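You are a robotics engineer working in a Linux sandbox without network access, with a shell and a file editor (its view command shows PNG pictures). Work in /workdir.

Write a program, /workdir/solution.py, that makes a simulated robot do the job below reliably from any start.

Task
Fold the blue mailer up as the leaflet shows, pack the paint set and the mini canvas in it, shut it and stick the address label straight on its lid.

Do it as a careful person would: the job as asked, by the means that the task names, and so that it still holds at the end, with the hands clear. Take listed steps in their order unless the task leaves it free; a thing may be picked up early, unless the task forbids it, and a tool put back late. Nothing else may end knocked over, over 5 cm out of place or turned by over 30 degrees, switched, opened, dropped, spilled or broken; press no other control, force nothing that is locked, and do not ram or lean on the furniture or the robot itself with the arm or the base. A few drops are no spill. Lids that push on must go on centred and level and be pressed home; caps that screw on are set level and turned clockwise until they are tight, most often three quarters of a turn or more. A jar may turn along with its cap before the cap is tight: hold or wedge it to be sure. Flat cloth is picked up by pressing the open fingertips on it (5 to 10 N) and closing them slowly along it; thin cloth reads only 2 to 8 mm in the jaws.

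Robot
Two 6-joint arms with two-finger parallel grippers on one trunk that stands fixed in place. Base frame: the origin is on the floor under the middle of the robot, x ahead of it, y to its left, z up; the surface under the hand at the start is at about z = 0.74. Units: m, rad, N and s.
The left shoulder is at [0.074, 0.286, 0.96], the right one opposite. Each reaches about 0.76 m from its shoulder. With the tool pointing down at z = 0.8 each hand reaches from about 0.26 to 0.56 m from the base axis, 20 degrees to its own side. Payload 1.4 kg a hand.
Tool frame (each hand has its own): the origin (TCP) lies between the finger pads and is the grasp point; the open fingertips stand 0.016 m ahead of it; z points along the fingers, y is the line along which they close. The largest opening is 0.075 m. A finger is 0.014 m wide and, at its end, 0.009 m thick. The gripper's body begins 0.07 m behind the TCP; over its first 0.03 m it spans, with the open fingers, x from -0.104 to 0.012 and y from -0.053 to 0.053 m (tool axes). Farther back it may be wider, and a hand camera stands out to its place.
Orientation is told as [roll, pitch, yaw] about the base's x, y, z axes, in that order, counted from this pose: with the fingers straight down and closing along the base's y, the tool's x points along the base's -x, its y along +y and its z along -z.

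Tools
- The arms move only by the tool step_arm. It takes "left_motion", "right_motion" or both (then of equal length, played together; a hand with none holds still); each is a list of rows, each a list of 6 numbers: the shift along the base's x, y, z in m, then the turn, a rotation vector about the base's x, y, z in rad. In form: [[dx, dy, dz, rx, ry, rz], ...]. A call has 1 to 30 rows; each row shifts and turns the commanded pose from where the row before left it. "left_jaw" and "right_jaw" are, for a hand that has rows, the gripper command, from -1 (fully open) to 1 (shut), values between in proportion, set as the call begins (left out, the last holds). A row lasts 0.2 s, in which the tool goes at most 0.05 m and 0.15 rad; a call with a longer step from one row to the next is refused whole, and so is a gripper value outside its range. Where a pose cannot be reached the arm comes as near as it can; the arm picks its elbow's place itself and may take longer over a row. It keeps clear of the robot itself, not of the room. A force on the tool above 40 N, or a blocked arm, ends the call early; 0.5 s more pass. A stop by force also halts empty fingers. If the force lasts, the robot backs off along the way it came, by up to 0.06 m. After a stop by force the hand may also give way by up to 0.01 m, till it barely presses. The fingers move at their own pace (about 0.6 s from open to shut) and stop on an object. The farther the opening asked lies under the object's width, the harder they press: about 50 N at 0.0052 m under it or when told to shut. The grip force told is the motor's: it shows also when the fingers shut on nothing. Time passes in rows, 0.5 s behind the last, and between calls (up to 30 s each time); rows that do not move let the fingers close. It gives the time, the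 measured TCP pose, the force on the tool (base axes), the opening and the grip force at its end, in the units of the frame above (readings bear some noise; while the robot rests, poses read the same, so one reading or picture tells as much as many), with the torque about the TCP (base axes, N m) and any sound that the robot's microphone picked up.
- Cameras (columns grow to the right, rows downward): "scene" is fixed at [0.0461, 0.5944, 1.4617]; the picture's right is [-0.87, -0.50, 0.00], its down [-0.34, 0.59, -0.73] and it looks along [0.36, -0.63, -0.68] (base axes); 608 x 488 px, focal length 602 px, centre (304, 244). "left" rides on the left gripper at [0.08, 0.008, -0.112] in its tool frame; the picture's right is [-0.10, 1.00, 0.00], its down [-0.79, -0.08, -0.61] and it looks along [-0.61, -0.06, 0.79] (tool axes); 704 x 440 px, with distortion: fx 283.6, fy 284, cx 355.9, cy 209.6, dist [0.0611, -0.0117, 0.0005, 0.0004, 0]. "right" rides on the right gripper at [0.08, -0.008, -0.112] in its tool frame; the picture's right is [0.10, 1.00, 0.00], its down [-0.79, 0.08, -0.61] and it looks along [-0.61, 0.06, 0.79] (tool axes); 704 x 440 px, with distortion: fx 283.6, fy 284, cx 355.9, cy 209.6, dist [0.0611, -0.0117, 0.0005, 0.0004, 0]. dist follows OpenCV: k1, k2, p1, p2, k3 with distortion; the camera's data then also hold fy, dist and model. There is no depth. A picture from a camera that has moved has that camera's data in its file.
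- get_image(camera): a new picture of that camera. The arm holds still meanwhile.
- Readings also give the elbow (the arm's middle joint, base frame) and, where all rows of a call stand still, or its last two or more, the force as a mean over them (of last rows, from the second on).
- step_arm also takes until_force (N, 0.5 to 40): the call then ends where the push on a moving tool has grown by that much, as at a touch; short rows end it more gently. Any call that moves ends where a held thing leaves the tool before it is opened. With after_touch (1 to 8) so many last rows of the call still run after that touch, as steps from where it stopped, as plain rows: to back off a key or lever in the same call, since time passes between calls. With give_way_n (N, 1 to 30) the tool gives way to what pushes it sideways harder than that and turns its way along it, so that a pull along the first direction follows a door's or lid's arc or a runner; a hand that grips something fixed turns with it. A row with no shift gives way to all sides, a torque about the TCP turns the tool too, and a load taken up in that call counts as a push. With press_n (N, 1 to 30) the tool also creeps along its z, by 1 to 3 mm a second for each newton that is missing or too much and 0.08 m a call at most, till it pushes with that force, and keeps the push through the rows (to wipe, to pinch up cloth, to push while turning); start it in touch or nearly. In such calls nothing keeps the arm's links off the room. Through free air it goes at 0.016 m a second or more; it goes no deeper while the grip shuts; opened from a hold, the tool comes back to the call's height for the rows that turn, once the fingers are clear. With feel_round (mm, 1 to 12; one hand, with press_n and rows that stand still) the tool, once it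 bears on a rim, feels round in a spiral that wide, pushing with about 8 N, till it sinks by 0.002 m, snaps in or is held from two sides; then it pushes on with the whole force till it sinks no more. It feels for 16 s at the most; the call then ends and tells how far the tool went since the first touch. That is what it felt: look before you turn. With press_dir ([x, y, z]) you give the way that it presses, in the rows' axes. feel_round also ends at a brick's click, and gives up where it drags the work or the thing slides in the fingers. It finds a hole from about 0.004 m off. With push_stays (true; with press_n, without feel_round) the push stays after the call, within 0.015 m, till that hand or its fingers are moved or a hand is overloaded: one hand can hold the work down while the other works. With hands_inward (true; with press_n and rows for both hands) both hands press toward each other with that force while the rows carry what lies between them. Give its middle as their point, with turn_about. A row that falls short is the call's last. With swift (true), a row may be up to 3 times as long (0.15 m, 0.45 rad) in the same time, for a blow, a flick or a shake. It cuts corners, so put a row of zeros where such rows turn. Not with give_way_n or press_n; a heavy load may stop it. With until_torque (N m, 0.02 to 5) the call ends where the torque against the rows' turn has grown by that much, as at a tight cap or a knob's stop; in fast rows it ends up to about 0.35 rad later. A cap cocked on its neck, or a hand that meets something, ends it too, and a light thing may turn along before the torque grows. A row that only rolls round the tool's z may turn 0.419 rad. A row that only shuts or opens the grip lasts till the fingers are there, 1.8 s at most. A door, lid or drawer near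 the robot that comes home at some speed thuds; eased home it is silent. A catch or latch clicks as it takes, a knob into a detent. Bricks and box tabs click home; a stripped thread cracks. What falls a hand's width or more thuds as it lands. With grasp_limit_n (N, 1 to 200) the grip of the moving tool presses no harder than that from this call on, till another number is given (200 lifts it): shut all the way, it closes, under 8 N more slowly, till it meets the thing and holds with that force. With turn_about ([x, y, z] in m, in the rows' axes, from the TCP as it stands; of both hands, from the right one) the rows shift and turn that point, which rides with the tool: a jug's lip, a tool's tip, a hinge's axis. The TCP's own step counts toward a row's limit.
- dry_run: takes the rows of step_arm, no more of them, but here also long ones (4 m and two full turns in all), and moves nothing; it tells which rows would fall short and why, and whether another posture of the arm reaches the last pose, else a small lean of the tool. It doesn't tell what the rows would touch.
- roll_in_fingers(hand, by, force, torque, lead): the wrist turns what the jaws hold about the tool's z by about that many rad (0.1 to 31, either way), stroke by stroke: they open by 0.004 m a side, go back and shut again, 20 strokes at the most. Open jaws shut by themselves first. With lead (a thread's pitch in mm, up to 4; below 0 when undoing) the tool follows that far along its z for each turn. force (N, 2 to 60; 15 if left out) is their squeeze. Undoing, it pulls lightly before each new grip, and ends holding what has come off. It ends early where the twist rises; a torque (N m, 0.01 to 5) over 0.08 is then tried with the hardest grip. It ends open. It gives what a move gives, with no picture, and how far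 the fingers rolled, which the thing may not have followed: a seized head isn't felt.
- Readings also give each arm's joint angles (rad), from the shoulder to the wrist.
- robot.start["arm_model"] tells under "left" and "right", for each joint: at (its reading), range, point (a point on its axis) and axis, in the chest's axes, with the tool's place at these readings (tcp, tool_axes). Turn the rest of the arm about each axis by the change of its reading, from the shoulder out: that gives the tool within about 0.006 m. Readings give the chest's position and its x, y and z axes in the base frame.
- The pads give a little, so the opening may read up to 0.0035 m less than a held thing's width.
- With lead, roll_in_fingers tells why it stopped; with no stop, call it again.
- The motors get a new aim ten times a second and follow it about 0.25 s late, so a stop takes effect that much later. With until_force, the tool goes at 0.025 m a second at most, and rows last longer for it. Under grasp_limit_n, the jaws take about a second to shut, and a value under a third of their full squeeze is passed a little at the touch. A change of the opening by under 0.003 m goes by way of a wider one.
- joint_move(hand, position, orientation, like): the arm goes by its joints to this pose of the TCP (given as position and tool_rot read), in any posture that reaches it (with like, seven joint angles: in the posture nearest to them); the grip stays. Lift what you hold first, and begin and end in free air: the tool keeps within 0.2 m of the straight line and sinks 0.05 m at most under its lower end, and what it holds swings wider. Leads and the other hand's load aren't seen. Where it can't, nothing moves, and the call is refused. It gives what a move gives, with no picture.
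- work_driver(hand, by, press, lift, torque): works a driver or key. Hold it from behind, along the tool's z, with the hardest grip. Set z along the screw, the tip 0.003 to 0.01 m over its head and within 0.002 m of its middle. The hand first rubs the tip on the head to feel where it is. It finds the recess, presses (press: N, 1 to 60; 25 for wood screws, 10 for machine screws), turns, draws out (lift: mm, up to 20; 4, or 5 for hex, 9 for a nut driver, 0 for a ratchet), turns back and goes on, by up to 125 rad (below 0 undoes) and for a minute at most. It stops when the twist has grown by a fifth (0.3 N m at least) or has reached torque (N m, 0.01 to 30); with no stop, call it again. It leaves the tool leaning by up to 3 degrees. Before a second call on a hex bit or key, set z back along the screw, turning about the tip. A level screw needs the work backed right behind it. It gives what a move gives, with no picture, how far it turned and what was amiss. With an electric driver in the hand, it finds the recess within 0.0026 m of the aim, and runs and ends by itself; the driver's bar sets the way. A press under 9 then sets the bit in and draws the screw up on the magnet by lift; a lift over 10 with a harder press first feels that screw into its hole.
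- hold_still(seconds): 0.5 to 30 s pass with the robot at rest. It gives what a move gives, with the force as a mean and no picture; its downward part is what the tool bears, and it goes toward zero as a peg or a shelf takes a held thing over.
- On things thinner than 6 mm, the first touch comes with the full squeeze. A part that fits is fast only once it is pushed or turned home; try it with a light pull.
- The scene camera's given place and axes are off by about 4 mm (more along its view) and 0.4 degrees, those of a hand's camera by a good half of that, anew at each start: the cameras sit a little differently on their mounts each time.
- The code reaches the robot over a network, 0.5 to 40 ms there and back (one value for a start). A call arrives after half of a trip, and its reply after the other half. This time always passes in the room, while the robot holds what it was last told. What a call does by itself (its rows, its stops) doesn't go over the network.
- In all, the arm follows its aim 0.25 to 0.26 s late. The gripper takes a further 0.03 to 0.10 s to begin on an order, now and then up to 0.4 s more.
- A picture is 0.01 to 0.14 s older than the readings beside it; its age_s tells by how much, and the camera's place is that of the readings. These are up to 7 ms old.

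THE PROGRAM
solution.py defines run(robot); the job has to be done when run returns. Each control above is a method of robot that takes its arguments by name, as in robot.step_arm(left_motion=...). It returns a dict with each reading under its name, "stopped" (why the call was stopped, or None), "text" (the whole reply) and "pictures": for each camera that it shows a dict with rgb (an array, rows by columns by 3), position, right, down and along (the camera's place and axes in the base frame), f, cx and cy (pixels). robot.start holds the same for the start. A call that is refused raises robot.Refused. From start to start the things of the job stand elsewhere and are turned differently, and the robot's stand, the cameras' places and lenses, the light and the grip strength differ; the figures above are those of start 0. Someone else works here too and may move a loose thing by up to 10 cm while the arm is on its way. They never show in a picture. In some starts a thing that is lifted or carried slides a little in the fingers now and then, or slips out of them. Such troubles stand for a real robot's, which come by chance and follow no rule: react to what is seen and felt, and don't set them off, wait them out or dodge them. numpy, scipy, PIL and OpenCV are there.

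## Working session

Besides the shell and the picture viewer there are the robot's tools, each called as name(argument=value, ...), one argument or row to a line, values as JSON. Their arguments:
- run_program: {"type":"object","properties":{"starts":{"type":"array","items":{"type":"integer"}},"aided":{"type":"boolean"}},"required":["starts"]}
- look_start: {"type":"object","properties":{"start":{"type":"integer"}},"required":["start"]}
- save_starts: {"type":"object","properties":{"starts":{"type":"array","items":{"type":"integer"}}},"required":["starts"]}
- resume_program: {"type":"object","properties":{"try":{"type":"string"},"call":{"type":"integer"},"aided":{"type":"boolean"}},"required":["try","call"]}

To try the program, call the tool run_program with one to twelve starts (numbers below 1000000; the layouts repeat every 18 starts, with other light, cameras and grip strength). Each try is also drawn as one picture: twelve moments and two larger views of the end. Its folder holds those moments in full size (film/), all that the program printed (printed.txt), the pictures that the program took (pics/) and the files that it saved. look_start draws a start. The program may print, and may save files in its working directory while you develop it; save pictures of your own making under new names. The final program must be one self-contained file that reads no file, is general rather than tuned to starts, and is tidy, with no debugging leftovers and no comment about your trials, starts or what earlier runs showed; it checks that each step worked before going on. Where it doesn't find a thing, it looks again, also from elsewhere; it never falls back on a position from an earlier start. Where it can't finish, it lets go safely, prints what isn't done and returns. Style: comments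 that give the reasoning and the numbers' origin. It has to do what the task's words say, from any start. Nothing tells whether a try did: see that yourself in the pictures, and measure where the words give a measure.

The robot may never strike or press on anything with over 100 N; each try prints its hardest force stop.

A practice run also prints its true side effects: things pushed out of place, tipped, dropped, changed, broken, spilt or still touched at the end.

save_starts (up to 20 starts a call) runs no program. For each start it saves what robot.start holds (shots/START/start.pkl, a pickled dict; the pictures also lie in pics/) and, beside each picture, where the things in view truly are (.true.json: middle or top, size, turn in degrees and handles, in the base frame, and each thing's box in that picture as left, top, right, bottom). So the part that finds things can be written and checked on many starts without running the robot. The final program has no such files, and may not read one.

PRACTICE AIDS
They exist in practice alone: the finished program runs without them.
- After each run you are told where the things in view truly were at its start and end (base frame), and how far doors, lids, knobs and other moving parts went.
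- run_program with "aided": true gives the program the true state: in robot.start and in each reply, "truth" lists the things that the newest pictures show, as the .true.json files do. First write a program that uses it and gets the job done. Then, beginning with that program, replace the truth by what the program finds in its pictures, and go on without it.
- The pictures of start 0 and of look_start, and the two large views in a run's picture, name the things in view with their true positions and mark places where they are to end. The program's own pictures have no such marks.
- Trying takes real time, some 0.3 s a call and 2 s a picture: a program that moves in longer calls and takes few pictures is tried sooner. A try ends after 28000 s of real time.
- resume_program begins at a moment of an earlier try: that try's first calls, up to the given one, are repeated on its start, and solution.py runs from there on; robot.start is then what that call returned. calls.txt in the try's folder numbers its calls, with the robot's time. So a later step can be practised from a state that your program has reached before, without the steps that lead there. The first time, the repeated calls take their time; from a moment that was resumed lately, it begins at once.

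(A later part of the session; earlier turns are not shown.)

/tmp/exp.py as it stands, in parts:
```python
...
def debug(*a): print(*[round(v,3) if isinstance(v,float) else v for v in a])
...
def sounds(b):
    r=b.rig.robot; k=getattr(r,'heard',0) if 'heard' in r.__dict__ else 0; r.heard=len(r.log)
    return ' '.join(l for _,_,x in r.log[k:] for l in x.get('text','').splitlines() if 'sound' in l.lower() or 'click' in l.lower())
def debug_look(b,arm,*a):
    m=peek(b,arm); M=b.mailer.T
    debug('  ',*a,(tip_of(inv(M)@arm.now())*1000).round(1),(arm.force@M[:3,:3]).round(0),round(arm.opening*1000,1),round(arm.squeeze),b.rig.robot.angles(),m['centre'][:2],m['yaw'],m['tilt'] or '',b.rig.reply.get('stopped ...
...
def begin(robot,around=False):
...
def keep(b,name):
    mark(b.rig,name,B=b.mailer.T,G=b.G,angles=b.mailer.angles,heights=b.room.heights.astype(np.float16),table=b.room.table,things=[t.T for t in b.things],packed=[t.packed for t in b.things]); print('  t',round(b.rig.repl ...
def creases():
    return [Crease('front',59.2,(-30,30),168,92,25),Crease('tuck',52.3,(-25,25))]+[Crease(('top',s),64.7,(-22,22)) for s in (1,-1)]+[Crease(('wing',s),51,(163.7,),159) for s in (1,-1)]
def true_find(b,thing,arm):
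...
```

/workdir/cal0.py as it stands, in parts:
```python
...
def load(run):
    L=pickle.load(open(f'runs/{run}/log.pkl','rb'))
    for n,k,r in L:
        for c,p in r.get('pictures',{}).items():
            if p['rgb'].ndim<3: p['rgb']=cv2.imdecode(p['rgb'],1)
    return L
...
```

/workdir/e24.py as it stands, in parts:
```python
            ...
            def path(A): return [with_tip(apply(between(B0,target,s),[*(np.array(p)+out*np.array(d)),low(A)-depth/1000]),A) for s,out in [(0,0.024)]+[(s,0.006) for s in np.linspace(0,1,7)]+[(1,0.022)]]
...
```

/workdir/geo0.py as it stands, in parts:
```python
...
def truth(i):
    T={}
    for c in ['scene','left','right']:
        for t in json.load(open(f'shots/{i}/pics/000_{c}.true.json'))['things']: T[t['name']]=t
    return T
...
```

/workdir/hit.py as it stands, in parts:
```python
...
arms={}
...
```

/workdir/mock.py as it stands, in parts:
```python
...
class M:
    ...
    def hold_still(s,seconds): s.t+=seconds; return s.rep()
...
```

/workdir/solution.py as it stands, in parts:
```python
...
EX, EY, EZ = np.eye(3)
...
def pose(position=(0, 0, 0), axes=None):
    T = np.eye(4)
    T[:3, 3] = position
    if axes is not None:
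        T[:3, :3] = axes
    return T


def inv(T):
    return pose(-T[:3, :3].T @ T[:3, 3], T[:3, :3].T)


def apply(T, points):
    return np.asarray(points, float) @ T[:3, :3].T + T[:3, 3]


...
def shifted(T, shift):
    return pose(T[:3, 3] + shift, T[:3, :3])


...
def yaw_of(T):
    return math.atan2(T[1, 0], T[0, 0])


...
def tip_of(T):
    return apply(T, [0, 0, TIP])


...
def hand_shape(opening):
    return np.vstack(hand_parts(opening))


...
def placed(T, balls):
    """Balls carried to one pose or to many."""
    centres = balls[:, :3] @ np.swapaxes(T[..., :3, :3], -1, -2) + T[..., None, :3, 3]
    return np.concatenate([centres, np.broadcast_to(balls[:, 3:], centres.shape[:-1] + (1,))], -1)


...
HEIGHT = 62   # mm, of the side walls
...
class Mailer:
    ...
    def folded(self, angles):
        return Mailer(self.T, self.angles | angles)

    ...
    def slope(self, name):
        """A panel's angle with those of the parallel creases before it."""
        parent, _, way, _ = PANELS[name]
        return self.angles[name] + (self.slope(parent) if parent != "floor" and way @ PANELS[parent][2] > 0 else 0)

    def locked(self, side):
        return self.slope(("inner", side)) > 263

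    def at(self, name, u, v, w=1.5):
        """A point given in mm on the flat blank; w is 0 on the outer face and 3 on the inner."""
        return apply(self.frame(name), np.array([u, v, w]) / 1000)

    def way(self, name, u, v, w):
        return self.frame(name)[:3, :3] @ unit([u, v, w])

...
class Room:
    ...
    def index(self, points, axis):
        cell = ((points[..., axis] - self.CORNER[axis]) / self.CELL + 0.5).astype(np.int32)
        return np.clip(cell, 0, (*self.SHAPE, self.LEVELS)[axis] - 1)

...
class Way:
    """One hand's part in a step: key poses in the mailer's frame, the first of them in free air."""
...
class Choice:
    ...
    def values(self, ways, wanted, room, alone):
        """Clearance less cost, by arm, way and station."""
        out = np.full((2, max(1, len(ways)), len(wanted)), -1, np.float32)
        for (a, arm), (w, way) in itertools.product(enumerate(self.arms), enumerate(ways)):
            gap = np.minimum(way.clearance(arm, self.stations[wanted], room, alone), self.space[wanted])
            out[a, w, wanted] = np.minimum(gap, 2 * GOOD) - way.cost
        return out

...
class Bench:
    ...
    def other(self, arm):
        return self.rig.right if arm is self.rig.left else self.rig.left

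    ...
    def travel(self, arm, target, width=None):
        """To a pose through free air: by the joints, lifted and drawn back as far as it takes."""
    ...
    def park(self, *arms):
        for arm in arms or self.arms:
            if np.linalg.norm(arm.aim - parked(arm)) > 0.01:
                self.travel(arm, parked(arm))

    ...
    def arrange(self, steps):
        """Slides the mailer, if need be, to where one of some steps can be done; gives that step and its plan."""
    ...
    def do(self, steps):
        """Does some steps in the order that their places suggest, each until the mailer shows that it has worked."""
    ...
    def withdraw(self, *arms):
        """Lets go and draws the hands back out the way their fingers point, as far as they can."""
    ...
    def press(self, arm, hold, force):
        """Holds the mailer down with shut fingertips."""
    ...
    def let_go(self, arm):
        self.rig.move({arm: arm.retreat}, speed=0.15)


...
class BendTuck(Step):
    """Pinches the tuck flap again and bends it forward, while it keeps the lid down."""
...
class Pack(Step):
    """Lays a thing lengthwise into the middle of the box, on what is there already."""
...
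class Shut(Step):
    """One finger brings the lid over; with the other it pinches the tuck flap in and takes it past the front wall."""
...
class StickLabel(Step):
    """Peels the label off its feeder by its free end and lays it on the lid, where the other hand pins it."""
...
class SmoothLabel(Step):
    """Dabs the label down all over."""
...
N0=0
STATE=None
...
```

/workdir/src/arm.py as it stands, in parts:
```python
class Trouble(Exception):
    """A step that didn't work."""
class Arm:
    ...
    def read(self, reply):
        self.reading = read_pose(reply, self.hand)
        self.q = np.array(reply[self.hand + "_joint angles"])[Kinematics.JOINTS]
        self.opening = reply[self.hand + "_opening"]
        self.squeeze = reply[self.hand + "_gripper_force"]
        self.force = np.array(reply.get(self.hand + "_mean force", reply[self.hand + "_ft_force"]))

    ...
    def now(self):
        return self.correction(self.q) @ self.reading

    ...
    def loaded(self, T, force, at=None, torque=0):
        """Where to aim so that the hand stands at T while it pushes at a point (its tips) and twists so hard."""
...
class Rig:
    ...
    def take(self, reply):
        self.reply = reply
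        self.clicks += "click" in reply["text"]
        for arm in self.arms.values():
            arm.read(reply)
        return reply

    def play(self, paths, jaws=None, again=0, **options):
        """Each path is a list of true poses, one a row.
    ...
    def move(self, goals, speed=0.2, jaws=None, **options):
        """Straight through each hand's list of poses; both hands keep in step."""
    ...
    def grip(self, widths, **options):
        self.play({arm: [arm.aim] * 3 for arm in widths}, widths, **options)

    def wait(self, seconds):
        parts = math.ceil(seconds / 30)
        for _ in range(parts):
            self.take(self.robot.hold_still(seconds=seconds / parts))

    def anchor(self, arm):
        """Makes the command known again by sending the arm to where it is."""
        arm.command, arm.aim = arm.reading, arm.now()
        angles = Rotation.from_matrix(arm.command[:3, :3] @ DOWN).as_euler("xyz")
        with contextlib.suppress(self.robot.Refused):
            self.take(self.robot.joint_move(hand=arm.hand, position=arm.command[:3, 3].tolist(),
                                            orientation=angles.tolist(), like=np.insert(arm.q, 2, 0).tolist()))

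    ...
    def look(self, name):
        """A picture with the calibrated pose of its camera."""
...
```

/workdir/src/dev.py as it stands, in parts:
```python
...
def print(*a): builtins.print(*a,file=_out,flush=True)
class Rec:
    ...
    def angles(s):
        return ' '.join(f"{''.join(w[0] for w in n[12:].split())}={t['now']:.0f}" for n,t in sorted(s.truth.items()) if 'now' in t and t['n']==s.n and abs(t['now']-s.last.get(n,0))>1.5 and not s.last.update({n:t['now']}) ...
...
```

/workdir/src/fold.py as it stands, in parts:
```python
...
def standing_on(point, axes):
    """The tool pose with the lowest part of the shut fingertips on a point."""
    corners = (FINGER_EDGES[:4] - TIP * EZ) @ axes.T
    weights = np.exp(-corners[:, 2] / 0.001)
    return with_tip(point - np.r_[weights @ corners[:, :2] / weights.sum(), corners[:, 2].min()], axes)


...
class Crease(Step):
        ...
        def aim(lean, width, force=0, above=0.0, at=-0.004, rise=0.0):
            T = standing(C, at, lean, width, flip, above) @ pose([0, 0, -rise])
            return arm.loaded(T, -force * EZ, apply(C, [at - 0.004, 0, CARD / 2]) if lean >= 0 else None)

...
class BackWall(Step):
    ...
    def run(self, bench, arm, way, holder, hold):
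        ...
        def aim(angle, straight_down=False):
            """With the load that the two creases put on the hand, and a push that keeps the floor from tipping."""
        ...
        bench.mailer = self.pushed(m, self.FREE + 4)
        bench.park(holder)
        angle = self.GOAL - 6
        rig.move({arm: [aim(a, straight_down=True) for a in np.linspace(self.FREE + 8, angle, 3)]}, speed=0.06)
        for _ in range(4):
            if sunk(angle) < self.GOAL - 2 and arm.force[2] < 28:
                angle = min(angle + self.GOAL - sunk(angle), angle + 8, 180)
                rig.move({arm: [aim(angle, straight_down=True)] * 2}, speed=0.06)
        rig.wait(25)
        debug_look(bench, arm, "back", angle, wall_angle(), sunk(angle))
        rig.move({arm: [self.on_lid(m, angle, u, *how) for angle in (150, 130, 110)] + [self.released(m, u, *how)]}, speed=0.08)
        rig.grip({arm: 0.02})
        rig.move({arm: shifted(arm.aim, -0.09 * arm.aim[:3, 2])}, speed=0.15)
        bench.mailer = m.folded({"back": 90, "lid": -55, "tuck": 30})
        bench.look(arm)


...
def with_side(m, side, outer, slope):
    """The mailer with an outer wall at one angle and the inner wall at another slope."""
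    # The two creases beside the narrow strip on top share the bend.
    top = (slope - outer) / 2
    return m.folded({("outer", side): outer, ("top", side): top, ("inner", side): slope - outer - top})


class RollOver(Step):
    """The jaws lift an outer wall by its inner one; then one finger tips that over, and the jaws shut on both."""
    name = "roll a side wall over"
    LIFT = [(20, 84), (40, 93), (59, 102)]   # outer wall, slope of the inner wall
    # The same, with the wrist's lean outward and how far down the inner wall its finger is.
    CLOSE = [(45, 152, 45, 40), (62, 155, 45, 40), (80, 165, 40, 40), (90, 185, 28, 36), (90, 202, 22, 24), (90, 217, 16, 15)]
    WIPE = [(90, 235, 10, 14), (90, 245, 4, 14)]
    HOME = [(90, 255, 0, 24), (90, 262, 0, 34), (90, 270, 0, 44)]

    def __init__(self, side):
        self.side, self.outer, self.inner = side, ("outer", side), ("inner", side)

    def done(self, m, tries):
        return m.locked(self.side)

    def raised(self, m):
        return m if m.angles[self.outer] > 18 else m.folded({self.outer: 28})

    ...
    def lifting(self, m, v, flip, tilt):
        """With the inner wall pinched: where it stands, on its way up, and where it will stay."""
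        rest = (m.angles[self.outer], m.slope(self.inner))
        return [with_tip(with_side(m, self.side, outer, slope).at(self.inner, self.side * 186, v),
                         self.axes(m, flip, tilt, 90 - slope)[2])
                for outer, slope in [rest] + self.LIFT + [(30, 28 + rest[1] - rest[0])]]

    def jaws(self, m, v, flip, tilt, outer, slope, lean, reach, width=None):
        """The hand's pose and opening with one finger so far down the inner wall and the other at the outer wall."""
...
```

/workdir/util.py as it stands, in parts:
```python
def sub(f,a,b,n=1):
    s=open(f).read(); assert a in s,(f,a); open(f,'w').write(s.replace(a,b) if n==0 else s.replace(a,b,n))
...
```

```bash
cd /workdir; cat src/pack.py src/things.py
```

```text
class BendTuck(Step):
    """Pinches the tuck flap again and bends it forward, while it keeps the lid down."""
    name = "bend the tuck flap"
    BEND = [(-75, 75), (-92, 110), (-92, 128)]   # lid, tuck flap
    LET_GO = (-66, 82)

    def done(self, m, tries):
        return m.angles["tuck"] > 58

    def states(self, m):
        return [m, m.folded({"lid": self.BEND[0][0], "tuck": 40}), m.folded({"lid": self.BEND[-1][0], "tuck": 90})]

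    def holds(self, m):
        slants = [(0, 0)] + list(itertools.product(range(180, 361, 30), (10, 20)))
        return floor_holds(m, [m], [("floor", u, -22) for u in (-35, 0, 35)], slants, (0, 180)) + rim_holds(m, [m], (-35,))

    def pinching(self, m, lid, tuck, u, flip, tilt):
        return m.folded({"lid": lid, "tuck": tuck}).grasping("tuck", u, 217, flip, tilt)

    def ways(self, m):
        ways = []
        for how in itertools.product((-25, 25), (1, -1), (0, -15, 15)):
            # The jaws come over the flap nearly upright, and turn it that far as they shut.
            keys = [(m.angles["lid"], max(m.angles["tuck"], 75 - m.slope("lid")))] + self.BEND + [self.LET_GO]
            poses = [self.pinching(m, *key, *how) for key in keys]
            gap = min(m.folded({"lid": lid}).gap(placed(T, upper(SHUT_HAND, 0.01)), ["tuck"]) for T, (lid, _) in zip(poses, keys))
            if gap > 0.004:
                poses = [poses[0] @ pose([0, 0, -0.06])] + poses + [poses[-1] @ pose([0, 0, -0.06])]
                ways.append(Way(poses, AJAR_HAND, how, max(0, 0.01 - gap) + 1e-4 * abs(how[2])))
        return ways

    def run(self, bench, arm, way, holder, hold):
        rig, m, poses = bench.rig, bench.mailer, list(bench.mailer.T @ way.poses)
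        bench.press(holder, hold, 18)
        bench.travel(arm, poses[0], 0.07)
        rig.move({arm: poses[1]}, speed=0.1)
        rig.play({arm: [arm.aim] * 6}, {arm: 0}, grasp_limit_n=200)
        if not 0.001 < arm.opening < 0.007:
            raise Trouble("the jaws missed the tuck flap")
        lid, tuck = self.BEND[-1]
        bent, twist = m.folded({"lid": lid}), crease_moment(0.147, tuck - 15)
        last = arm.loaded(poses[-3], 1.5 * twist / 0.095 * bent.way("lid", 0, 0, -1), bent.at("lid", way.how[0], 203),
                          twist * m.T[:3, 0])
        rig.move({arm: poses[2:-3] + [last]}, speed=0.08)
        rig.wait(10)
        debug_look(bench, arm, "tuck")
        rig.move({arm: poses[-2]}, speed=0.08)
        rig.grip({arm: 0.03})
        rig.move({arm: poses[-1]}, speed=0.15)
        bench.let_go(holder)
        bench.look(arm)


class Pack(Step):
    """Lays a thing lengthwise into the middle of the box, on what is there already."""

    def __init__(self, bench, thing, level):
        self.bench, self.thing, self.name = bench, thing, f"pack the {thing.name}"
        self.place = pose([0, 0.001, CARD + level])

    def done(self, m, tries):
        return self.thing.packed

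    def ways(self, m):
        ways = []
        for (arm, tilt), (gap, _) in self.bench.grasps_on(self.thing).items():
            for flip in (1, -1):
                G = self.place @ self.thing.grasp(flip, tilt)
                poses = np.array([shifted(G, 0.075 * EZ), shifted(G, 0.03 * EZ), G])
                shape = hand_shape(2 * self.thing.half[1] + 0.008)
                inside = m.gap(placed(poses, upper(shape, 0.01))).min()
                if inside > -0.001:   # the box gives way to a finger that grazes it
                    ways.append(Way(poses, shape, (flip, tilt), max(0, GOOD - gap) / 2 + 1e-4 * abs(tilt), only=arm))
        return ways

    def run(self, bench, arm, way, *_):
        bench.carry(self.thing, arm, *way.how, bench.mailer.T @ self.place, 0.075)
        bench.look(arm)


class Shut(Step):
    """One finger brings the lid over; with the other it pinches the tuck flap in and takes it past the front wall."""
    name = "shut the lid"
    ON_LID, ON_FLAP = 35, 26   # mm from the flap's crease
    # The lid's slope and the flap's angle. From 107 degrees on, the flap's edge passes inside the front wall.
    TUCK = [(136, 95), (138, 110), (138, 122), (148, 122), (159, 118)]

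    def done(self, m, tries):
        return m.slope("lid") > 174

    def closing(self, m, slope, tuck=None):
        return m.folded({"lid": slope - m.angles["back"], "tuck": m.angles["tuck"] if tuck is None else tuck})

    def states(self, m):
        return [m] + [self.closing(m, slope) for slope in (90, 135)] + [self.closing(m, 180, 90)]

    def holds(self, m):
        return rim_holds(m, self.states(m), (-25, 0, 25))

    def jaws(self, m, u, flip, tilt, slope, tuck=None, lean=None, width=0.075):
        """The hand's pose and opening with the rear finger on the lid; with no lean given, the other is on the flap."""
        m = self.closing(m, slope, tuck)
        tip = m.at("lid", u, 203 - self.ON_LID, 0)
        if lean is None:
            chord = tip - m.at("tuck", u, 203 + self.ON_FLAP, 0)
            back, width = unit(chord), np.linalg.norm(chord)
        else:
            back = m.T[:3, :3] @ rot(-math.radians(lean) * EX) @ EY
            # While the lid hangs back, it is its free end that the finger touches.
            tip = tip + max(0, (m.at("lid", u, 204.5, 0) - tip) @ back) * back
        up = cross(m.T[:3, 0], back)
        return tool(tip - back * width / 2, -rot(math.radians(tilt) * back) @ up, flip * back), width

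    def stroke(self, m, *how):
        rest = m.slope("lid")
        keys = [(slope, None, 22) for slope in np.linspace(min(rest - 8, 120), 134, 6)] + [(135, None)] + self.TUCK
        stroke = [self.jaws(m, *how, *key) for key in keys]
        return stroke + [self.jaws(m, *how, *key) for key in [(160, None, 2, stroke[-1][1]), (160, None, 2), (180, None, 0)]]

    def ways(self, m):
        ways = []
        for how in itertools.product((-25, 25), (1, -1), (0, -15, 15)):
            poses = [T for T, _ in self.stroke(m, *how)]
            poses = [poses[0] @ pose([0, 0, -0.07])] + [poses[k] for k in (0, 3, 5, 6, 9, 11, -1)]
            ways.append(Way(poses + [shifted(poses[-1], 0.05 * EZ)], OPEN_HAND, how, 1e-4 * abs(how[2])))
        return ways

    def run(self, bench, arm, way, holder, hold):
        rig, m = bench.rig, bench.mailer
        stroke = self.stroke(m, *way.how)
        bench.press(holder, hold, 16)
        bench.travel(arm, m.T @ way.poses[0], 0.075)
        rig.move({arm: [T for T, _ in stroke[:6]]}, speed=0.08)
        debug_look(bench, arm, "over")
        for T, width in stroke[6:-1]:
            rig.move({arm: T}, speed=0.06, jaws={arm: width}, grasp_limit_n=40)
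            debug_look(bench, arm, "tuck", round(width * 1000))
        for force in (0, 10, 20):
            rig.move({arm: arm.loaded(stroke[-1][0], -force * EZ, m.at("floor", way.how[0], 49 - 95 + self.ON_LID, HEIGHT))}, speed=0.05)
            debug_look(bench, arm, "home", force)
        rig.move({arm: m.T @ way.poses[-1]}, speed=0.1)
        bench.let_go(holder)
        bench.look(arm)


class StickLabel(Step):
    """Peels the label off its feeder by its free end and lays it on the lid, where the other hand pins it."""
    name = "stick the label on"
    SPOT = np.array([0.018, 0.0015, HEIGHT / 1000])   # as the leaflet draws it
    PINCH, EDGE = -0.024, -0.014   # along the label: the fingertips, and the feeder's edge, where it bends
    # While it is laid, the fingertips' height and how far they fall back, so that the far end stays where it lands.
    LAY = [(0.075, -0.018), (0.05, -0.018), (0.034, -0.016), (0.02, -0.008), (0.009, -0.002), (0.003, 0)]

    def __init__(self, bench, turn):
        self.bench, self.label, self.place = bench, bench.label, pose(self.SPOT, rot(math.radians(turn) * EZ))

    def done(self, m, tries):
        return self.label.packed

    def pinching(self, aside, bend, flip):
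        """In the label's frame: the hand comes from one side by some degrees and bends the end up by some more."""
        R = rot(-math.radians(bend) * EX)
        return tool(self.EDGE * EY + R @ ((self.PINCH - self.EDGE) * EY), R @ rot(math.radians(aside) * EZ) @ EY, flip * R @ EZ)

    def picks(self):
        """For each arm and angle of the hand on the label: the clearance and the grasp."""
        bench, found = self.bench, {}
        bench.note_things(without=self.label)
        for arm, aside, flip, bend in itertools.product(bench.arms, (0, 20, -20, 40, -40), (1, -1), (30, 40, 50, 60)):
            G = shifted(self.label.T, self.label.height * EZ) @ self.pinching(aside, bend, flip)
            way = Way([G @ pose([0, 0, -0.03]), G, shifted(G, 0.08 * EZ)], AJAR_HAND, None)
            gap = min(way.clearance(arm, np.eye(4)[None], bench.room, True)[0], 2 * GOOD) - 5e-5 * bend
            feeder = box_distance(placed(G, upper(AJAR_HAND, 0.02))[:, :3], *self.label.box()).min()
            if feeder > 0.008 and gap > found.get((arm, aside, flip), (0.002,))[0]:
                found[arm, aside, flip] = (gap, G)
        bench.note_things()
        return found

    def holds(self, m):
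        spot = apply(self.place, 0.012 * EY)
        slants = [(0, 0)] + list(itertools.product(math.degrees(yaw_of(self.place)) + np.arange(0, 181, 45), (15, 30)))
        keys = list(itertools.product([None], slants, range(0, 360, 45)))
        return clear_holds(m, [m], keys, [standing_on(spot, m.leaning(*slant, facing)) for _, slant, facing in keys], 0.05)

    def ways(self, m):
        ways = []
        for ((arm, aside, flip), (gap, _)), bend in itertools.product(self.picks().items(), (35, 50)):
            G = self.pinching(aside, bend, flip)
            poses = [self.place @ shifted(G, (up + 0.005 * (bend < 40)) * EZ - back * EY) for up, back in self.LAY]
            away = shifted(poses[-1], -0.035 * self.place[:3, 1] + 0.004 * EZ)
            if m.gap(placed(poses[-1], upper(SHUT_HAND, 0.025))) > 0.002:
                ways.append(Way(poses + [away, shifted(away, 0.05 * EZ)], SHUT_HAND, (aside, flip, bend),
                                max(0, GOOD - gap) / 2 + 5e-5 * abs(aside), only=arm, shared=slice(-3, None)))
        return ways

    def run(self, bench, arm, way, holder, hold):
        rig, label, poses = bench.rig, self.label, list(bench.mailer.T @ way.poses)
        bench.park(holder)
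        G = self.picks()[(arm, *way.how[:2])][1]
        bench.note_things(without=label)
        bench.travel(arm, shifted(G @ pose([0, 0, -0.03]), 0.03 * EZ), 0.036)
        bench.note_things()
        rig.move({arm: [G @ pose([0, 0, -0.03]), G]}, speed=0.05)
        rig.play({arm: [arm.aim] * 6}, {arm: 0}, grasp_limit_n=20)
        out = -label.T[:3, 1]
        rig.move({arm: [shifted(G, way * out + up * EZ) for way, up in ((0.005, 0.015), (-0.005, 0.04), (-0.01, 0.08))]},
                 speed=0.04)
        arm.load = np.array([[0, 0, 0.035, 0.01], [0, 0, 0.06, 0.015]])
        bench.travel(arm, poses[0])
        arm.load = arm.load[:0]
        label_note(bench, arm, 'above')
        rig.move({arm: poses[1:-2]}, speed=0.04)
        label_note(bench, arm, 'laid')
        bench.press(holder, hold, 9)
        label_note(bench, arm, 'pinned')
        rig.move({arm: shifted(arm.aim, 0.003 * EZ)}, jaws={arm: 0.008})
        rig.move({arm: poses[-2]}, speed=0.02)
        label_note(bench, arm, 'back')
        rig.move({arm: poses[-1]}, speed=0.1)
        bench.let_go(holder)
        label_note(bench, arm, 'free')
        label.packed = True
        bench.look(holder)


class SmoothLabel(Step):
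    """Dabs the label down all over."""
    name = "press the label down"

    def done(self, m, tries):
        return tries > 0

    def ways(self, m):
        return [Way([with_tip(StickLabel.SPOT + [0, v, up], m.leaning(0, 0, facing))
                     for v, up in ((0, 0.05), (-0.03, 0), (0.03, 0))], OPEN_HAND, facing) for facing in (90, 270)]

    def run(self, bench, arm, way, *_):
        rig, (above, first, last) = bench.rig, bench.mailer.T @ way.poses
        bench.travel(arm, above, 0.034)
        for width, shares in ((0.034, np.linspace(0.05, 0.95, 5)), (0.01, np.linspace(0.95, 0.05, 5))):
            dabs = [between(first, last, share) for share in shares]
            rig.move({arm: [P for T in dabs for P in (shifted(T, 0.008 * EZ), shifted(T, -0.002 * EZ),
                                                      *[arm.loaded(T, -6 * EZ)] * 3, shifted(T, 0.008 * EZ))]},
                     speed=0.05, jaws={arm: width})
        rig.move({arm: above}, speed=0.15)
        label_note(bench, arm, 'smooth')
        bench.look(arm)


class Thing:
    """A loose thing, known by the colour and the size (m) of its top."""

    def __init__(self, name, colour, length, width, height):
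        self.name, self.colour, self.height = name, colour, height
        self.half = np.array([length, width, height]) / 2
        self.outline = np.array(box_corners(-1, 1, -1, 1)) * self.half[:2]
        self.T = None   # on the table under its middle
        self.packed = self.moved_aside = False

    def box(self):
        return shifted(self.T, self.height / 2 * EZ), self.half

    def grasp(self, flip, tilt):
        """The tool pose across its width, in its own frame; the fingertips stay 4 mm above what it lies on."""
        axes = rot((flip < 0) * np.pi * EZ) @ DOWN @ rot(math.radians(tilt) * EY)
        return with_tip([0, 0, 0.004 + 0.006 * abs(math.sin(math.radians(tilt)))], axes)

    def layers(self):
        """Outlines on its top, each with what its colours count for it."""
        return [(self.outline, {self.colour: 1, "wood": -1, "card": -0.5})]

    def silhouette(self, camera):
        return 1 - camera.shows("wood") - camera.shows("card") - camera.hidden

    def find(self, cameras, within=None):
        """Looks for it all over the table, or within some distance of where it was. Gives how well it fits (0 to 1)."""
        cell, corner, shape = 0.004, np.array([0.1, -0.66]), (170, 290)
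        if within:
            corner, shape = self.T[:2, 3] - within - 0.1, (round(2 * (within + 0.1) / cell),) * 2
        layers = []
        for outline, colours in self.layers():
            votes = (sum(weight * camera.shows(colour) for colour, weight in colours.items()) for camera in cameras)
            layers.append((outline, mosaic(cameras, votes, cell, corner, shape, TABLE + self.height)))
        T, quality = match_outlines(layers, cell, corner, 3, 6)
        if quality > 0.35:
            self.T = self.refined(cameras, T)
        return quality

    def refined(self, cameras, T):
        """The pose near T at which its rim best fits its silhouette in the nearest pictures."""
        rim, normals = edge_points(self.outline, 0.003)
        views = []
        for camera in sorted(cameras, key=lambda c: np.linalg.norm(c.T[:3, 3] - T[:3, 3])):
            # Where a side is turned to the camera, its lower edge is the rim.
            facing = dot(apply(inv(T), camera.T[:3, 3]) - rim, normals) > 0
            points = rim + (self.height - 2 * self.half[2] * facing)[:, None] * EZ
            pixels = camera.project(apply(T, points + np.array([-0.008, 0.008])[:, None, None] * normals))
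            seen = (camera.inside(pixels) & (sample(camera.hidden, pixels) == 0)).all(0)
            if seen.mean() > 0.6 and len(views) < 6:
                views.append((camera, cv2.GaussianBlur(self.silhouette(camera), (0, 0), 1), points[seen], normals[seen]))

        def moved(x):
            return T @ pose([x[0], x[1], 0], rot(x[2] / self.half[0] * EZ))

        def misfit(x, depths):
            return sum((np.sign(depths) @ sample(image, camera.project(apply(moved(x), points + depths[:, None, None] * out)))).sum()
                       for camera, image, points, out in views)

        x = np.zeros(3)
        for reach in (0.006, 0.002):
            x = optimize.minimize(misfit, x, (np.linspace(-reach, reach, 6),), "Nelder-Mead", options={
                "initial_simplex": x + reach * np.eye(4, 3), "xatol": 1e-4, "fatol": 1.0}).x
        return moved(x)


class Label(Thing):
    """The label, which sticks out over the front edge of its dark feeder; its y runs toward the feeder."""
    BEHIND, FEEDER = 0.0475, np.array([0.06, 0.059, 0.0375])   # the feeder's middle from the label's; its half sizes

    def __init__(self):
        super().__init__("label", "white", 0.054, 0.07, 0)
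        self.height = 2 * self.FEEDER[2]

    def box(self):
        return self.T @ pose([0, self.BEHIND, self.height / 2]), self.FEEDER

    def layers(self):
        x, y, _ = self.FEEDER
        top = box_corners(-x, x, self.BEHIND - y, self.BEHIND + y)
        notch = self.outline[[0, 3, 2, 1]].clip([-1, self.BEHIND - y], 1)
        return [(self.outline, {"white": 1, "dark": -1, "wood": -1, "card": -1}),
                (np.vstack([top[:1], notch, top[1:]]), {"dark": 1, "white": -1, "wood": -1, "card": -1})]

    def silhouette(self, camera):
        return camera.shows("white")


def loose_things():
    return Thing("paint set", "orange", 0.11, 0.038, 0.018), Thing("canvas", "white", 0.076, 0.051, 0.017), Label()
```

```bash
cd /workdir; cat f o; for s in 21 34; do echo "=== $s"; sed -n '/mark d/,/mark f1/p' runs/081_start$s/out.txt | cut -c1-170; done; cat tab.py
```

```text
#!/bin/bash
# f PATTERN [NNN]: filtered log
./o $2 | grep -E "^## |Trouble:|Error|$1" | sed 's/ \[-*0\.[0-9]*, -*0\.[0-9]*\] -*[0-9]*\.0//; s/the force on the tool passed its limit//; s/runs\///' | cut -c1-${W:-140}
#!/bin/bash
n=$(ls runs|tail -1|cut -c1-3); for d in runs/${1:-$n}_*; do echo "## $d"; sed 's/np.float64//g; s/\(\.[0-9][0-9][0-9]\)[0-9]\{5,\}/\1/g; s/  */ /g' $d/out.txt | grep -v '^ *[~^]*$'; done
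=== 21
== mark d 517
  t 820 cpu 42
station [ 0.4  -0.09] 106 [22.09] 27.732
   look  [0.401, -0.087] 105.0   
-- roll a side wall over left (26, 1, 0) (('floor', -43, 15), (160, 18), 120) {'front': 86, 'back': 89, "('wing', 1)": 96, "('wing', -1)": 87, 'tuck': 19, 'lid': -53}
   lift [113.8  23.1  90.4] [ 5.  2. -2.] 2.1 56 fw=84 rfe=82 riw=22 row=55 rwt=26 [0.401, -0.087] 105.0   
   look riw=40 rwt=34 [0.4, -0.087] 106.0   
!! a side wall doesn't stay up
   look  [0.4, -0.088] 106.0   
-- roll a side wall over left (26, 1, 0) (('floor', -43, -20), (180, 27), 180) {'front': 84, 'back': 89, "('wing', 1)": 96, "('wing', -1)": 87, 'tuck': 19, 'lid': -53}
   lift [113.7  25.5  91.5] [ 6.  3. -0.] 0.1 42 rfe=80 riw=44 row=41 rwt=39 [0.4, -0.088] 106.0   
   look riw=40 row=28 rwt=34 [0.4, -0.088] 106.0   
   roll [178.4  25.8  49.4] [2. 2. 2.] 55.0 0  [0.4, -0.088] 106.0   
   roll [133.   26.1  47.1] [4. 1. 2.] 55.0 0 riw=53 row=39 rwt=47 [0.4, -0.088] 106.0   
   roll [124.3  26.4  40.2] [4. 1. 5.] 55.0 0 riw=62 row=41 rwt=55 [0.4, -0.088] 106.0   
   roll [111.2  25.6  51.6] [ 1. -2. -4.] 46.2 1 riw=60 row=44 rwt=52 [0.4, -0.088] 106.0   
   roll [97.3 25.7 58.7] [ 1. -2. -0.] 48.2 1 rfe=83 riw=53 row=60 rwt=45 [0.4, -0.088] 106.0   
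   roll [79.5 26.3 59.3] [5. 4. 1.] 52.3 1 rbe=88 rfe=87 riw=48 row=78 rwt=41 [0.4, -0.088] 106.0   
   roll [69.4 25.9 53. ] [6. 4. 3.] 48.4 1 rfe=89 riw=50 row=89 rwt=45 [0.4, -0.088] 106.0   
   roll [77.  25.8 50.9] [4. 3. 1.] 32.2 1 riw=63 row=87 rwt=54 [0.4, -0.088] 106.0   
   over [77.5 25.7 54.4] [-2. -3. -0.] 18.8 6 riw=85 row=85 rwt=52 [0.402, -0.094] 106.0   
   wipe 17.4 [80.7 24.7 52. ] [3. 1. 2.] 17.9 1 riw=90 row=87 rwt=56 [0.402, -0.09] 106.0   
   ride [80.2 26.  31.7] [0. 0. 3.] 17.9 2 riw=98 row=89 rwt=68 [0.401, -0.088] 106.0   
   clamp [82.5 25.9 29.3] [3. 2. 3.] 9.0 14 riw=110 rwt=70 [0.401, -0.089] 106.0   
   drag [86.9 27.1 12.3] [-0.  1. 19.] 9.3 12 riw=94 rwt=86 [0.4, -0.087] 106.0   heard: click
   look  [0.4, -0.086] 106.0   
   pressed [86.4 14.  61. ] [-2. -1. 17.] 0.1 39 riw=88 rwt=91 [0.4, -0.086] 106.0   
   pressed [99.6 16.8 54.3] [ 3. -2. 29.] 0.1 39 riw=84 rwt=95 [0.399, -0.084] 106.0 12  
   look l=-57 [0.389, -0.09] 96.0   
== mark f1 604
=== 34
== mark d 537
  t 898 cpu 46
-- roll a side wall over left (16, 1, -7) (('floor', -43, 15), (180, 18), 140) {'front': 88, 'back': 89, "('wing', 1)": 95, "('wing', -1)": 88, 'tuck': 19, 'lid': -54}
   lift [113.5  18.9  89.3] [ 6.  5. -2.] 1.7 58 riw=21 row=57 rwt=25 [0.478, -0.033] 101.0   
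   look riw=38 row=28 rwt=39 [0.478, -0.033] 101.0   
   roll [175.9  18.3  49.2] [2. 3. 3.] 55.0 0  [0.478, -0.033] 101.0   
   roll [130.8  18.2  49.1] [3. 3. 2.] 55.0 0 riw=48 row=41 rwt=53 [0.478, -0.033] 101.0   
   roll [123.3  18.2  41.5] [3. 6. 4.] 55.0 0 riw=56 rwt=62 [0.478, -0.033] 101.0   
   roll [109.8  18.2  51.8] [ 1.  0. -3.] 45.6 0 row=44 rwt=59 [0.478, -0.033] 101.0   
   roll [97.6 18.5 56.9] [ 2.  0. -2.] 48.3 0 riw=52 row=58 rwt=53 [0.478, -0.033] 101.0   
   roll [78.  18.2 58.2] [5. 2. 1.] 52.6 0 rbe=88 rfe=88 riw=45 row=80 rwt=46 [0.478, -0.033] 101.0   
   roll [69.7 17.9 52.1] [3. 2. 1.] 47.9 0 rbe=90 rfe=90 riw=47 row=90 rwt=51 [0.478, -0.033] 101.0   
   roll [76.1 18.  49.7] [6. 4. 1.] 32.0 2 riw=59 rwt=61 [0.478, -0.033] 101.0   
   over [77.6 17.3 53.4] [2. 2. 1.] 23.7 1 riw=69 row=85 rwt=64 [0.479, -0.04] 101.0   
   wipe 17.4 [78.8 14.6 52.5] [-1. -1.  3.] 16.9 1 l=-55 riw=85 row=87 [0.478, -0.04] 99.0   
   ride [80.9 16.1 31.5] [1. 1. 2.] 16.9 1 riw=95 row=89 rwt=72 [0.477, -0.035] 100.0   
   clamp [82.8 15.9 29.4] [1. 0. 3.] 8.4 32 riw=111 rwt=70 [0.479, -0.036] 101.0   
   drag [87.1 20.7 18.8] [-1. -2. 29.] 8.4 33  [0.479, -0.036] 101.0 1  
   eased [82.5 15.9 29.5] [ 0. -0.  2.] 17.5 1 riw=102 rwt=65 [0.478, -0.033] 101.0   
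   clamp [83.6 15.9 28.5] [2. 2. 2.] 8.5 36 riw=111 rwt=69 [0.479, -0.035] 101.0   
   drag [89.2 21.2 15.1] [ 0.  1. 38.] 8.5 37 riw=100 rwt=81 [0.479, -0.035] 101.0 1  heard: click
   look  [0.479, -0.034] 101.0   
   pressed [85.4  6.7 60.3] [-3. -1. 22.] 0.0 40 riw=85 rwt=95 [0.479, -0.034] 101.0 1  
   pressed [89.5 10.5 52.5] [-1. -1. 31.] 0.0 40  [0.479, -0.034] 101.0 2  
   look  [0.478, -0.033] 101.0   
== mark f1 603
# tab.py RUN side : exact angles and the tab's place
import pickle,sys,math
run=sys.argv[1]; side=sys.argv[2] if len(sys.argv)>2 else 'right'
L=pickle.load(open(f'runs/{run}/log.pkl','rb')); A={}; last=None; rep=L[0][2]
for name,k,r in L:
    if 'click' in r.get('text',''): print('   click at',r.get('n'))
    if 'left_opening' in r and name!='get_image': rep=r
    new=False
    for t in r.get('truth',[]):
        if 'now' in t: A[t['name'][12:]]=t['now']; new|=t['name'][12:].startswith(side) and 'wall' in t['name']
    o,t,i=[A.get(f'{side} {n}',0) for n in ('outer wall','wall top','inner wall')]
    if new and o+t+i>200 and (o,t,i)!=last:
        last=(o,t,i); a=[math.radians(x) for x in (o,o+t,o+t+i)]; ls=(58.9,6.8,60.9)
        u=88.4+sum(l*math.cos(x) for l,x in zip(ls,a)); z=1.5+sum(l*math.sin(x) for l,x in zip(ls,a))
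        print(r.get('n'),round(rep['t'],1),o,t,i,'slope',round(o+t+i,1),'tab',round(u,1),round(z,1),'walls',A.get('front wall'),A.get('back wall'),A.get(side+' front ear'),A.get(side+' back ear'),[(round(rep[h+'_opening']*1000,1),round(rep[h+'_gripper_force'])) for h in ('left','right')])
```

```bash
cd /workdir; mkdir -p old/src_081 && cp src/* old/src_081/; cat util.py; cat > /tmp/ed.py <<'EOF'
import sys; sys.path.insert(0,'/workdir')
from util import *
F='src/fold.py'
s=open(F).read()
a=s.index('    def ways(self, m):\n        ways = []\n        own = [(part, self.side)')
s=s[:a]+'''    def ways(self, m):
        ways = []
        own = [(part, self.side) for part in ("outer", "top", "inner", "front ear", "back ear")]
        for how in itertools.product((-26, -16, -8, 8, 16, 26), (1, -1), (0, -7, 7, -16, 16, -25, 25)):
            stroke = [self.jaws(m, *how, *key) for key in self.HOME]
            if not m.locked(self.side):
                stroke = self.stroke(self.raised(m), *how) + stroke[::2]
            poses = [T for T, _ in stroke]
            gap = min(m.gap(placed(T, hand_shape(width)), own) for T, width in stroke)
            if self.raised(m) is not m:
                poses = self.lifting(m, *how)[::3] + poses
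            if gap > 0.003:
                poses = [poses[0] @ pose([0, 0, -0.045])] + poses + [poses[-1] @ pose([0, 0, -0.06])]
                ways.append(Way(poses, hand_shape(0.045), how, max(0, 0.008 - gap) + 1e-4 * abs(how[2]), shared=slice(-3)))
        return ways

    def run(self, bench, arm, way, holder, hold):
        rig, m = bench.rig, bench.mailer
        if m.locked(self.side):
            bench.park(holder)
            bench.travel(arm, m.T @ way.poses[0], 0.03)
            return self.lock(bench, arm, way.how)
        bench.press(holder, hold, 20)
        if self.raised(m) is not m:
            first, *lift, last = self.lifting(m, *way.how)
            bench.travel(arm, m.T @ way.poses[0], 0.032)
            rig.move({arm: first}, speed=0.1)
            rig.grip({arm: 0}, grasp_limit_n=200)
            rig.move({arm: lift}, speed=0.06)
            rig.wait(4)
            if arm.opening < 0.001:
                raise Trouble("the jaws lost the side wall")
            rig.move({arm: last}, speed=0.08)
            rig.grip({arm: 0.026})
            rig.move({arm: last @ pose([0, 0, -0.045])}, speed=0.12)
            bench.mailer = self.raised(m)
            bench.look(arm)
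            m = bench.mailer
            if self.raised(m) is not m:
                raise Trouble("a side wall doesn't stay up")
        stroke = self.stroke(m, *way.how)
        bench.travel(arm, stroke[0][0] @ pose([0, 0, -0.02]), stroke[0][1])
        for T, width in stroke[:-1]:
            rig.move({arm: T}, speed=0.08, jaws={arm: width}, grasp_limit_n=50)
        bench.let_go(holder)
        bench.mailer = with_side(m, self.side, 90, 200)
        bench.park(holder)
        for T, width in (stroke[-1], self.jaws(m, *way.how, *self.HOME[0])):
            rig.move({arm: T}, speed=0.05, jaws={arm: width})
        self.lock(bench, arm, way.how)

    def lock(self, bench, arm, how):
        """The jaws hold both walls flat together and slide down them, which drags the tabs into their slots."""
        rig, clicks, m = bench.rig, bench.rig.clicks, bench.mailer
        ride, top, home = (self.jaws(m, *how, *key, 0.0174 if key[1] < 270 else None)[0] for key in
                           (self.HOME[1], (90, 270, 0, 30), self.HOME[2]))
        rig.move({arm: [ride]}, speed=0.04)
        # The pads press with about 10 N for each mm that they are asked to close beyond the walls' 9 mm.
        for width in (0.0076, 0.0068, 0.006):
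            rig.move({arm: top}, speed=0.04)
            rig.play({arm: [top] * 4}, {arm: width}, again=1, grasp_limit_n=50)
            debug_look(bench, arm, 'clamp')
            rig.move({arm: home}, speed=0.025)
            debug_look(bench, arm, 'drag')
            self.clicked = rig.clicks > clicks
            if self.clicked:
                break
            rig.grip({arm: 0.016})
        rig.grip({arm: 0.05})
        rig.move({arm: shifted(top, 0.06 * EZ)}, speed=0.1)
        bench.mailer = with_side(m, self.side, 90, 270)
        bench.look(arm)
        m = bench.mailer
        if m.locked(self.side):
            top = standing_on(m.at("floor", self.side * 84, how[0] / 2, HEIGHT), arm.aim[:3, :3])
            rig.move({arm: [shifted(top, 0.02 * EZ)] * 4}, jaws={arm: 0}, grasp_limit_n=200)
            rig.move({arm: [shifted(top, 0.004 * EZ), arm.loaded(top, -12 * EZ)]}, speed=0.04)
            debug_look(bench, arm, 'pressed')
            rig.move({arm: [top, shifted(top, 0.04 * EZ)]}, speed=0.1)
            self.clicked = rig.clicks > clicks
            bench.look(arm)
'''
open(F,'w').write(s)
sub(F,'''    WIPE = [(90, 235, 10, 14), (90, 245, 4, 14)]
    HOME = [(90, 255, 0, 24), (90, 262, 0, 34), (90, 270, 0, 44)]
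''','''    HOME = [(90, 235, 10, 14), (90, 255, 0, 24), (90, 270, 0, 51)]
''')
sub(F,'''        self.side, self.outer, self.inner = side, ("outer", side), ("inner", side)

    def done(self, m, tries):
        return m.locked(self.side)
''','''        self.side, self.outer, self.inner, self.clicked = side, ("outer", side), ("inner", side), False

    def done(self, m, tries):
        # Tabs that have missed their slots can stand on the floor and look just the same.
        return m.locked(self.side) and self.clicked
''')
sub(F,'rig.wait(25)','rig.wait(12)')
sub('x.py','(-30,30),168,92,25)','(-30,30),162,90,12)')
sub('src/arm.py','''            self.take(self.robot.hold_still(seconds=seconds / parts))
''','''            if self.take(self.robot.hold_still(seconds=seconds / parts))["stopped"]:
                for arm in self.arms.values():
                    self.anchor(arm)
''')
EOF
python3 /tmp/ed.py
cat > build.py <<'EOF'
import sys,pickle,base64
# build.py exp.py [run mark]...
mods=[l.strip() for l in open('src/ORDER')]
s=''.join(open(f'src/{m}.py').read() for m in mods)
s+='\nN0=0\nSTATE=None\n'+open('src/dev.py').read()
for run,mk in zip(sys.argv[2::2],sys.argv[3::2]):
    m=pickle.load(open(f'runs/{run}/marks.pkl','rb'))[mk]
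    s+=f"\nif __import__('os').getcwd().endswith('start{run.split('start')[1]}'):\n    STATE=pickle.loads(base64.b64decode({base64.b64encode(pickle.dumps(m))!r}))\n    N0={m['n']}\n"
    print('resume',run,m['n'])
s+=open(sys.argv[1]).read()
compile(s,'solution.py','exec')
open('solution.py','w').write(s)
EOF
cat > e52.py <<'EOF'
def label_note(b,arm,*a):
    r=b.rig.robot
    for c in ('left','right'): b.rig.look(c)
    t=r.truth.get('address label'); M=b.mailer.T; p=apply(inv(M)@b.G,t['centre'])*1000
    debug('  ',*a,tip_of(inv(M)@arm.now())*1000,arm.force.round(),round(arm.opening*1000,1),p.round(),round((t['yaw']-np.degrees(yaw_of(inv(b.G)@M)))%180,1),t['tilt'],t['foot_top_z'],r.n-t['n'],r.angles(),sounds(b))
def once(b,step):
    step,plan=b.arrange([step]); print('--',step.name,plan[0].hand,plan[1].how,plan[3] and plan[3].how,{str(k):round(b.mailer.angles[k]) for k in ('front','back',('wing',1),('wing',-1),'tuck','lid')})
    try: step.run(b,*plan)
    except Trouble as e: print('!!',e); b.withdraw(plan[0],b.other(plan[0])); b.look(plan[0])
def finish(b):
    b.do([BendTuck()]); keep(b,'g')
    try: b.do([Pack(b,b.goods[0],0)]); b.do([Pack(b,b.goods[1],0.018)])
    except Trouble as e: print('!!',e)
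    keep(b,'h')
    once(b,Shut()); keep(b,'i')
    if b.mailer.slope('lid')<170: return
    b.mailer=b.mailer.folded({'lid':90,'tuck':90}); b.do([StickLabel(b,0),StickLabel(b,180)]); b.do([SmoothLabel()]); b.park(); keep(b,'j')
def main(robot):
    b=begin(robot,True)
    b.do([RollOver(s) for s in (1,-1)]); keep(b,'f')
    finish(b)
EOF
./b e52 081_start34 d 081_start25 d; grep -n "def begin" -A12 x.py | head -3; tail -5 runs/081_start34/calls.txt
```

```text
def sub(f,a,b,n=1):
    s=open(f).read(); assert a in s,(f,a); open(f,'w').write(s.replace(a,b) if n==0 else s.replace(a,b,n))
def cut(f,a,b,new=''):
    s=open(f).read(); i=s.index(a); j=s.index(b,i) if b else len(s); open(f,'w').write(s[:i]+new+s[j:])
resume 081_start34 537
resume 081_start25 563
42:def begin(robot,around=False):
43-    rig,ex=restore(robot); b=Bench(rig); b.mailer=Mailer(ex['B'],ex.get('angles')); b.G=ex['G']; b.room=Room(ex['heights'].astype(float),ex['table'])
44-    for t,T in zip(b.things,ex['things']): t.T=T
639 1027.5 s step_arm
640 1028.6 s step_arm
641 1029.4 s step_arm
642 1030.1 s step_arm
643 1030.2 s get_image
```

resume_program(
  try="081_start34",
  call=537,
  aided=true,
)

```text
start 34: the program ran to its end; ended at 972 s after 37 calls; force stops 6, the hardest at 42 N; side effects: none; picture: runs/082_start34/film.png
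truly, at the start (base frame, m): blue mailer middle [0.376, 0.03, 0.742], turned -41.0 degrees; paint set middle [0.457, -0.311, 0.749], turned 2.0 degrees; blue mailer inside top [0.379, 0.033, 0.743], turned -41.0 degrees; mini canvas middle [0.296, -0.157, 0.748], turned -93.0 degrees; address label middle [0.376, 0.307, 0.815], turned -63.0 degrees; blue mailer left back ear middle [0.346, 0.158, 0.742], turned to 0.0 degrees (shut 90.0, open 0.0); blue mailer left lid wing middle [0.404, 0.212, 0.742], turned to -0.0 degrees (shut 90.0, open 0.0); blue mailer left outer wall middle [0.287, 0.107, 0.742], turned to -0.1 degrees (shut 90.0, open 0.0); blue mailer left wall top middle [0.262, 0.129, 0.742], turned to -0.0 degrees (shut 90.0, open 0.0); blue mailer back wall middle [0.428, 0.09, 0.742], turned to -0.1 degrees (shut 90.0, open 0.0); blue mailer lid middle [0.478, 0.148, 0.742], turned to -0.0 degrees (shut 90.0, open 0.0); blue mailer left inner wall middle [0.238, 0.15, 0.742], turned to -0.0 degrees (shut 90.0, open 0.0); label feeder middle [0.419, 0.328, 0.777], turned -63.0 degrees; blue mailer right front ear middle [0.406, -0.098, 0.742], turned to -0.0 degrees (shut 90.0, open 0.0); blue mailer front wall middle [0.325, -0.029, 0.742], turned to -0.0 degrees (shut 90.0, open 0.0); blue mailer tuck flap middle [0.526, 0.203, 0.742], turned to 0.0 degrees (shut 90.0, open 0.0)
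truly, at the end (base frame, m): blue mailer middle [0.388, 0.047, 0.742], turned -49.0 degrees; paint set middle [0.306, -0.395, 0.749], turned 60.0 degrees; blue mailer inside top [0.391, 0.05, 0.743], turned -49.0 degrees; mini canvas middle [0.547, -0.468, 0.748], turned 91.0 degrees; address label middle [0.376, 0.307, 0.815], turned -63.0 degrees; easel cheek middle [0.381, -0.458, 0.827], turned -90.0 degrees; easel cheek middle [0.381, -0.5, 0.827], turned -90.0 degrees; easel parts holder middle [0.38, -0.5, 0.749], turned -90.0 degrees; cross bar middle [0.38, -0.542, 0.764], turned 0.0 degrees; label feeder middle [0.419, 0.328, 0.777], turned -63.0 degrees; easel foot middle [0.375, -0.685, 0.752], turned -90.0 degrees; blue mailer right front ear middle [0.4, -0.083, 0.747], turned to -0.7 degrees (shut 90.0, open 0.0); blue mailer left inner wall middle [0.268, 0.185, 0.742], turned to 0.4 degrees (shut 90.0, open 0.0); blue mailer left wall top middle [0.289, 0.161, 0.742], turned to 0.6 degrees (shut 90.0, open 0.0); blue mailer left lid wing middle [0.441, 0.224, 0.742], turned to 0.4 degrees (shut 90.0, open 0.0); blue mailer left back ear middle [0.376, 0.178, 0.742], turned to 0.5 degrees (shut 90.0, open 0.0)
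truly, parts that move: blue mailer left back ear turns from 90 (shut) to 0 (open) degrees: 0 at the start, 0 to 0.6 on the way, 0.5 at the end; blue mailer left lid wing turns from 90 (shut) to 0 (open) degrees: -0 at the start, -0 to 0.5 on the way, 0.4 at the end; blue mailer left outer wall turns from 90 (shut) to 0 (open) degrees: -0.1 at the start, -0.1 to 0.9 on the way, -0 at the end; blue mailer left wall top turns from 90 (shut) to 0 (open) degrees: -0 at the start, -1 to 0.7 on the way, 0.6 at the end; blue mailer back wall turns from 90 (shut) to 0 (open) degrees: -0.1 at the start, -0.5 to 0.2 on the way, 0.1 at the end; blue mailer lid turns from 90 (shut) to 0 (open) degrees: -0 at the start, -0.2 to 0.2 on the way, 0.2 at the end; blue mailer left inner wall turns from 90 (shut) to 0 (open) degrees: -0 at the start, -0.2 to 1 on the way, 0.4 at the end; blue mailer right front ear turns from 90 (shut) to 0 (open) degrees: -0 at the start, -0.7 to 0.1 on the way, -0.7 at the end
EXC
```

```bash
cd /workdir; W=190 ./f .
```

```text
## 082_start34
anchor left [-13.18 -25.62 21.09]
 look fw=11 
unseen {'floor', 'tuck'}
{'floor': 0, 'front': 11, 'back': 0, 'lid': 0, 'tuck': 19, ('front ear', 1): -1, ('back ear', 1): 0, ('wing', 1): 0, ('outer', 1): 1, ('top', 1): 1, ('inner', 1): 0, ('front ear', -1): 0, ('
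aside canvas [ 0.29 -0.16] right (1, 24) [ 0.54 -0.48]
 find canvas [0.296, -0.157, 0.748] -93.0 0 True [-93.6 203.27 0. ]
 find canvas [0.547, -0.468, 0.748] 91.0 0 True [-492.99 217.87 0. ]
aside paint set [ 0.45 -0.32] right (1, 0) [ 0.3 -0.4]
 find paint set [0.457, -0.311, 0.749] 2.0 0 True [-315.45 182.79 0. ]
 find paint set [0.306, -0.395, 0.749] 60.0 0 True [-279.78 351.86 0. ]
Traceback (most recent call last):
 File "solution.py", line 2425, in run
 try: main(rec)
 File "solution.py", line 2531, in main
 b.do([RollOver(s) for s in (1,-1)]); keep(b,'f')
 File "solution.py", line 1455, in do
 step, (arm, way, holder, hold) = self.arrange(steps)
 File "solution.py", line 1435, in arrange
 raise Trouble("there is no room to " + steps[0].name)
<run_path>.Trouble: there is no room to roll a side wall over
```

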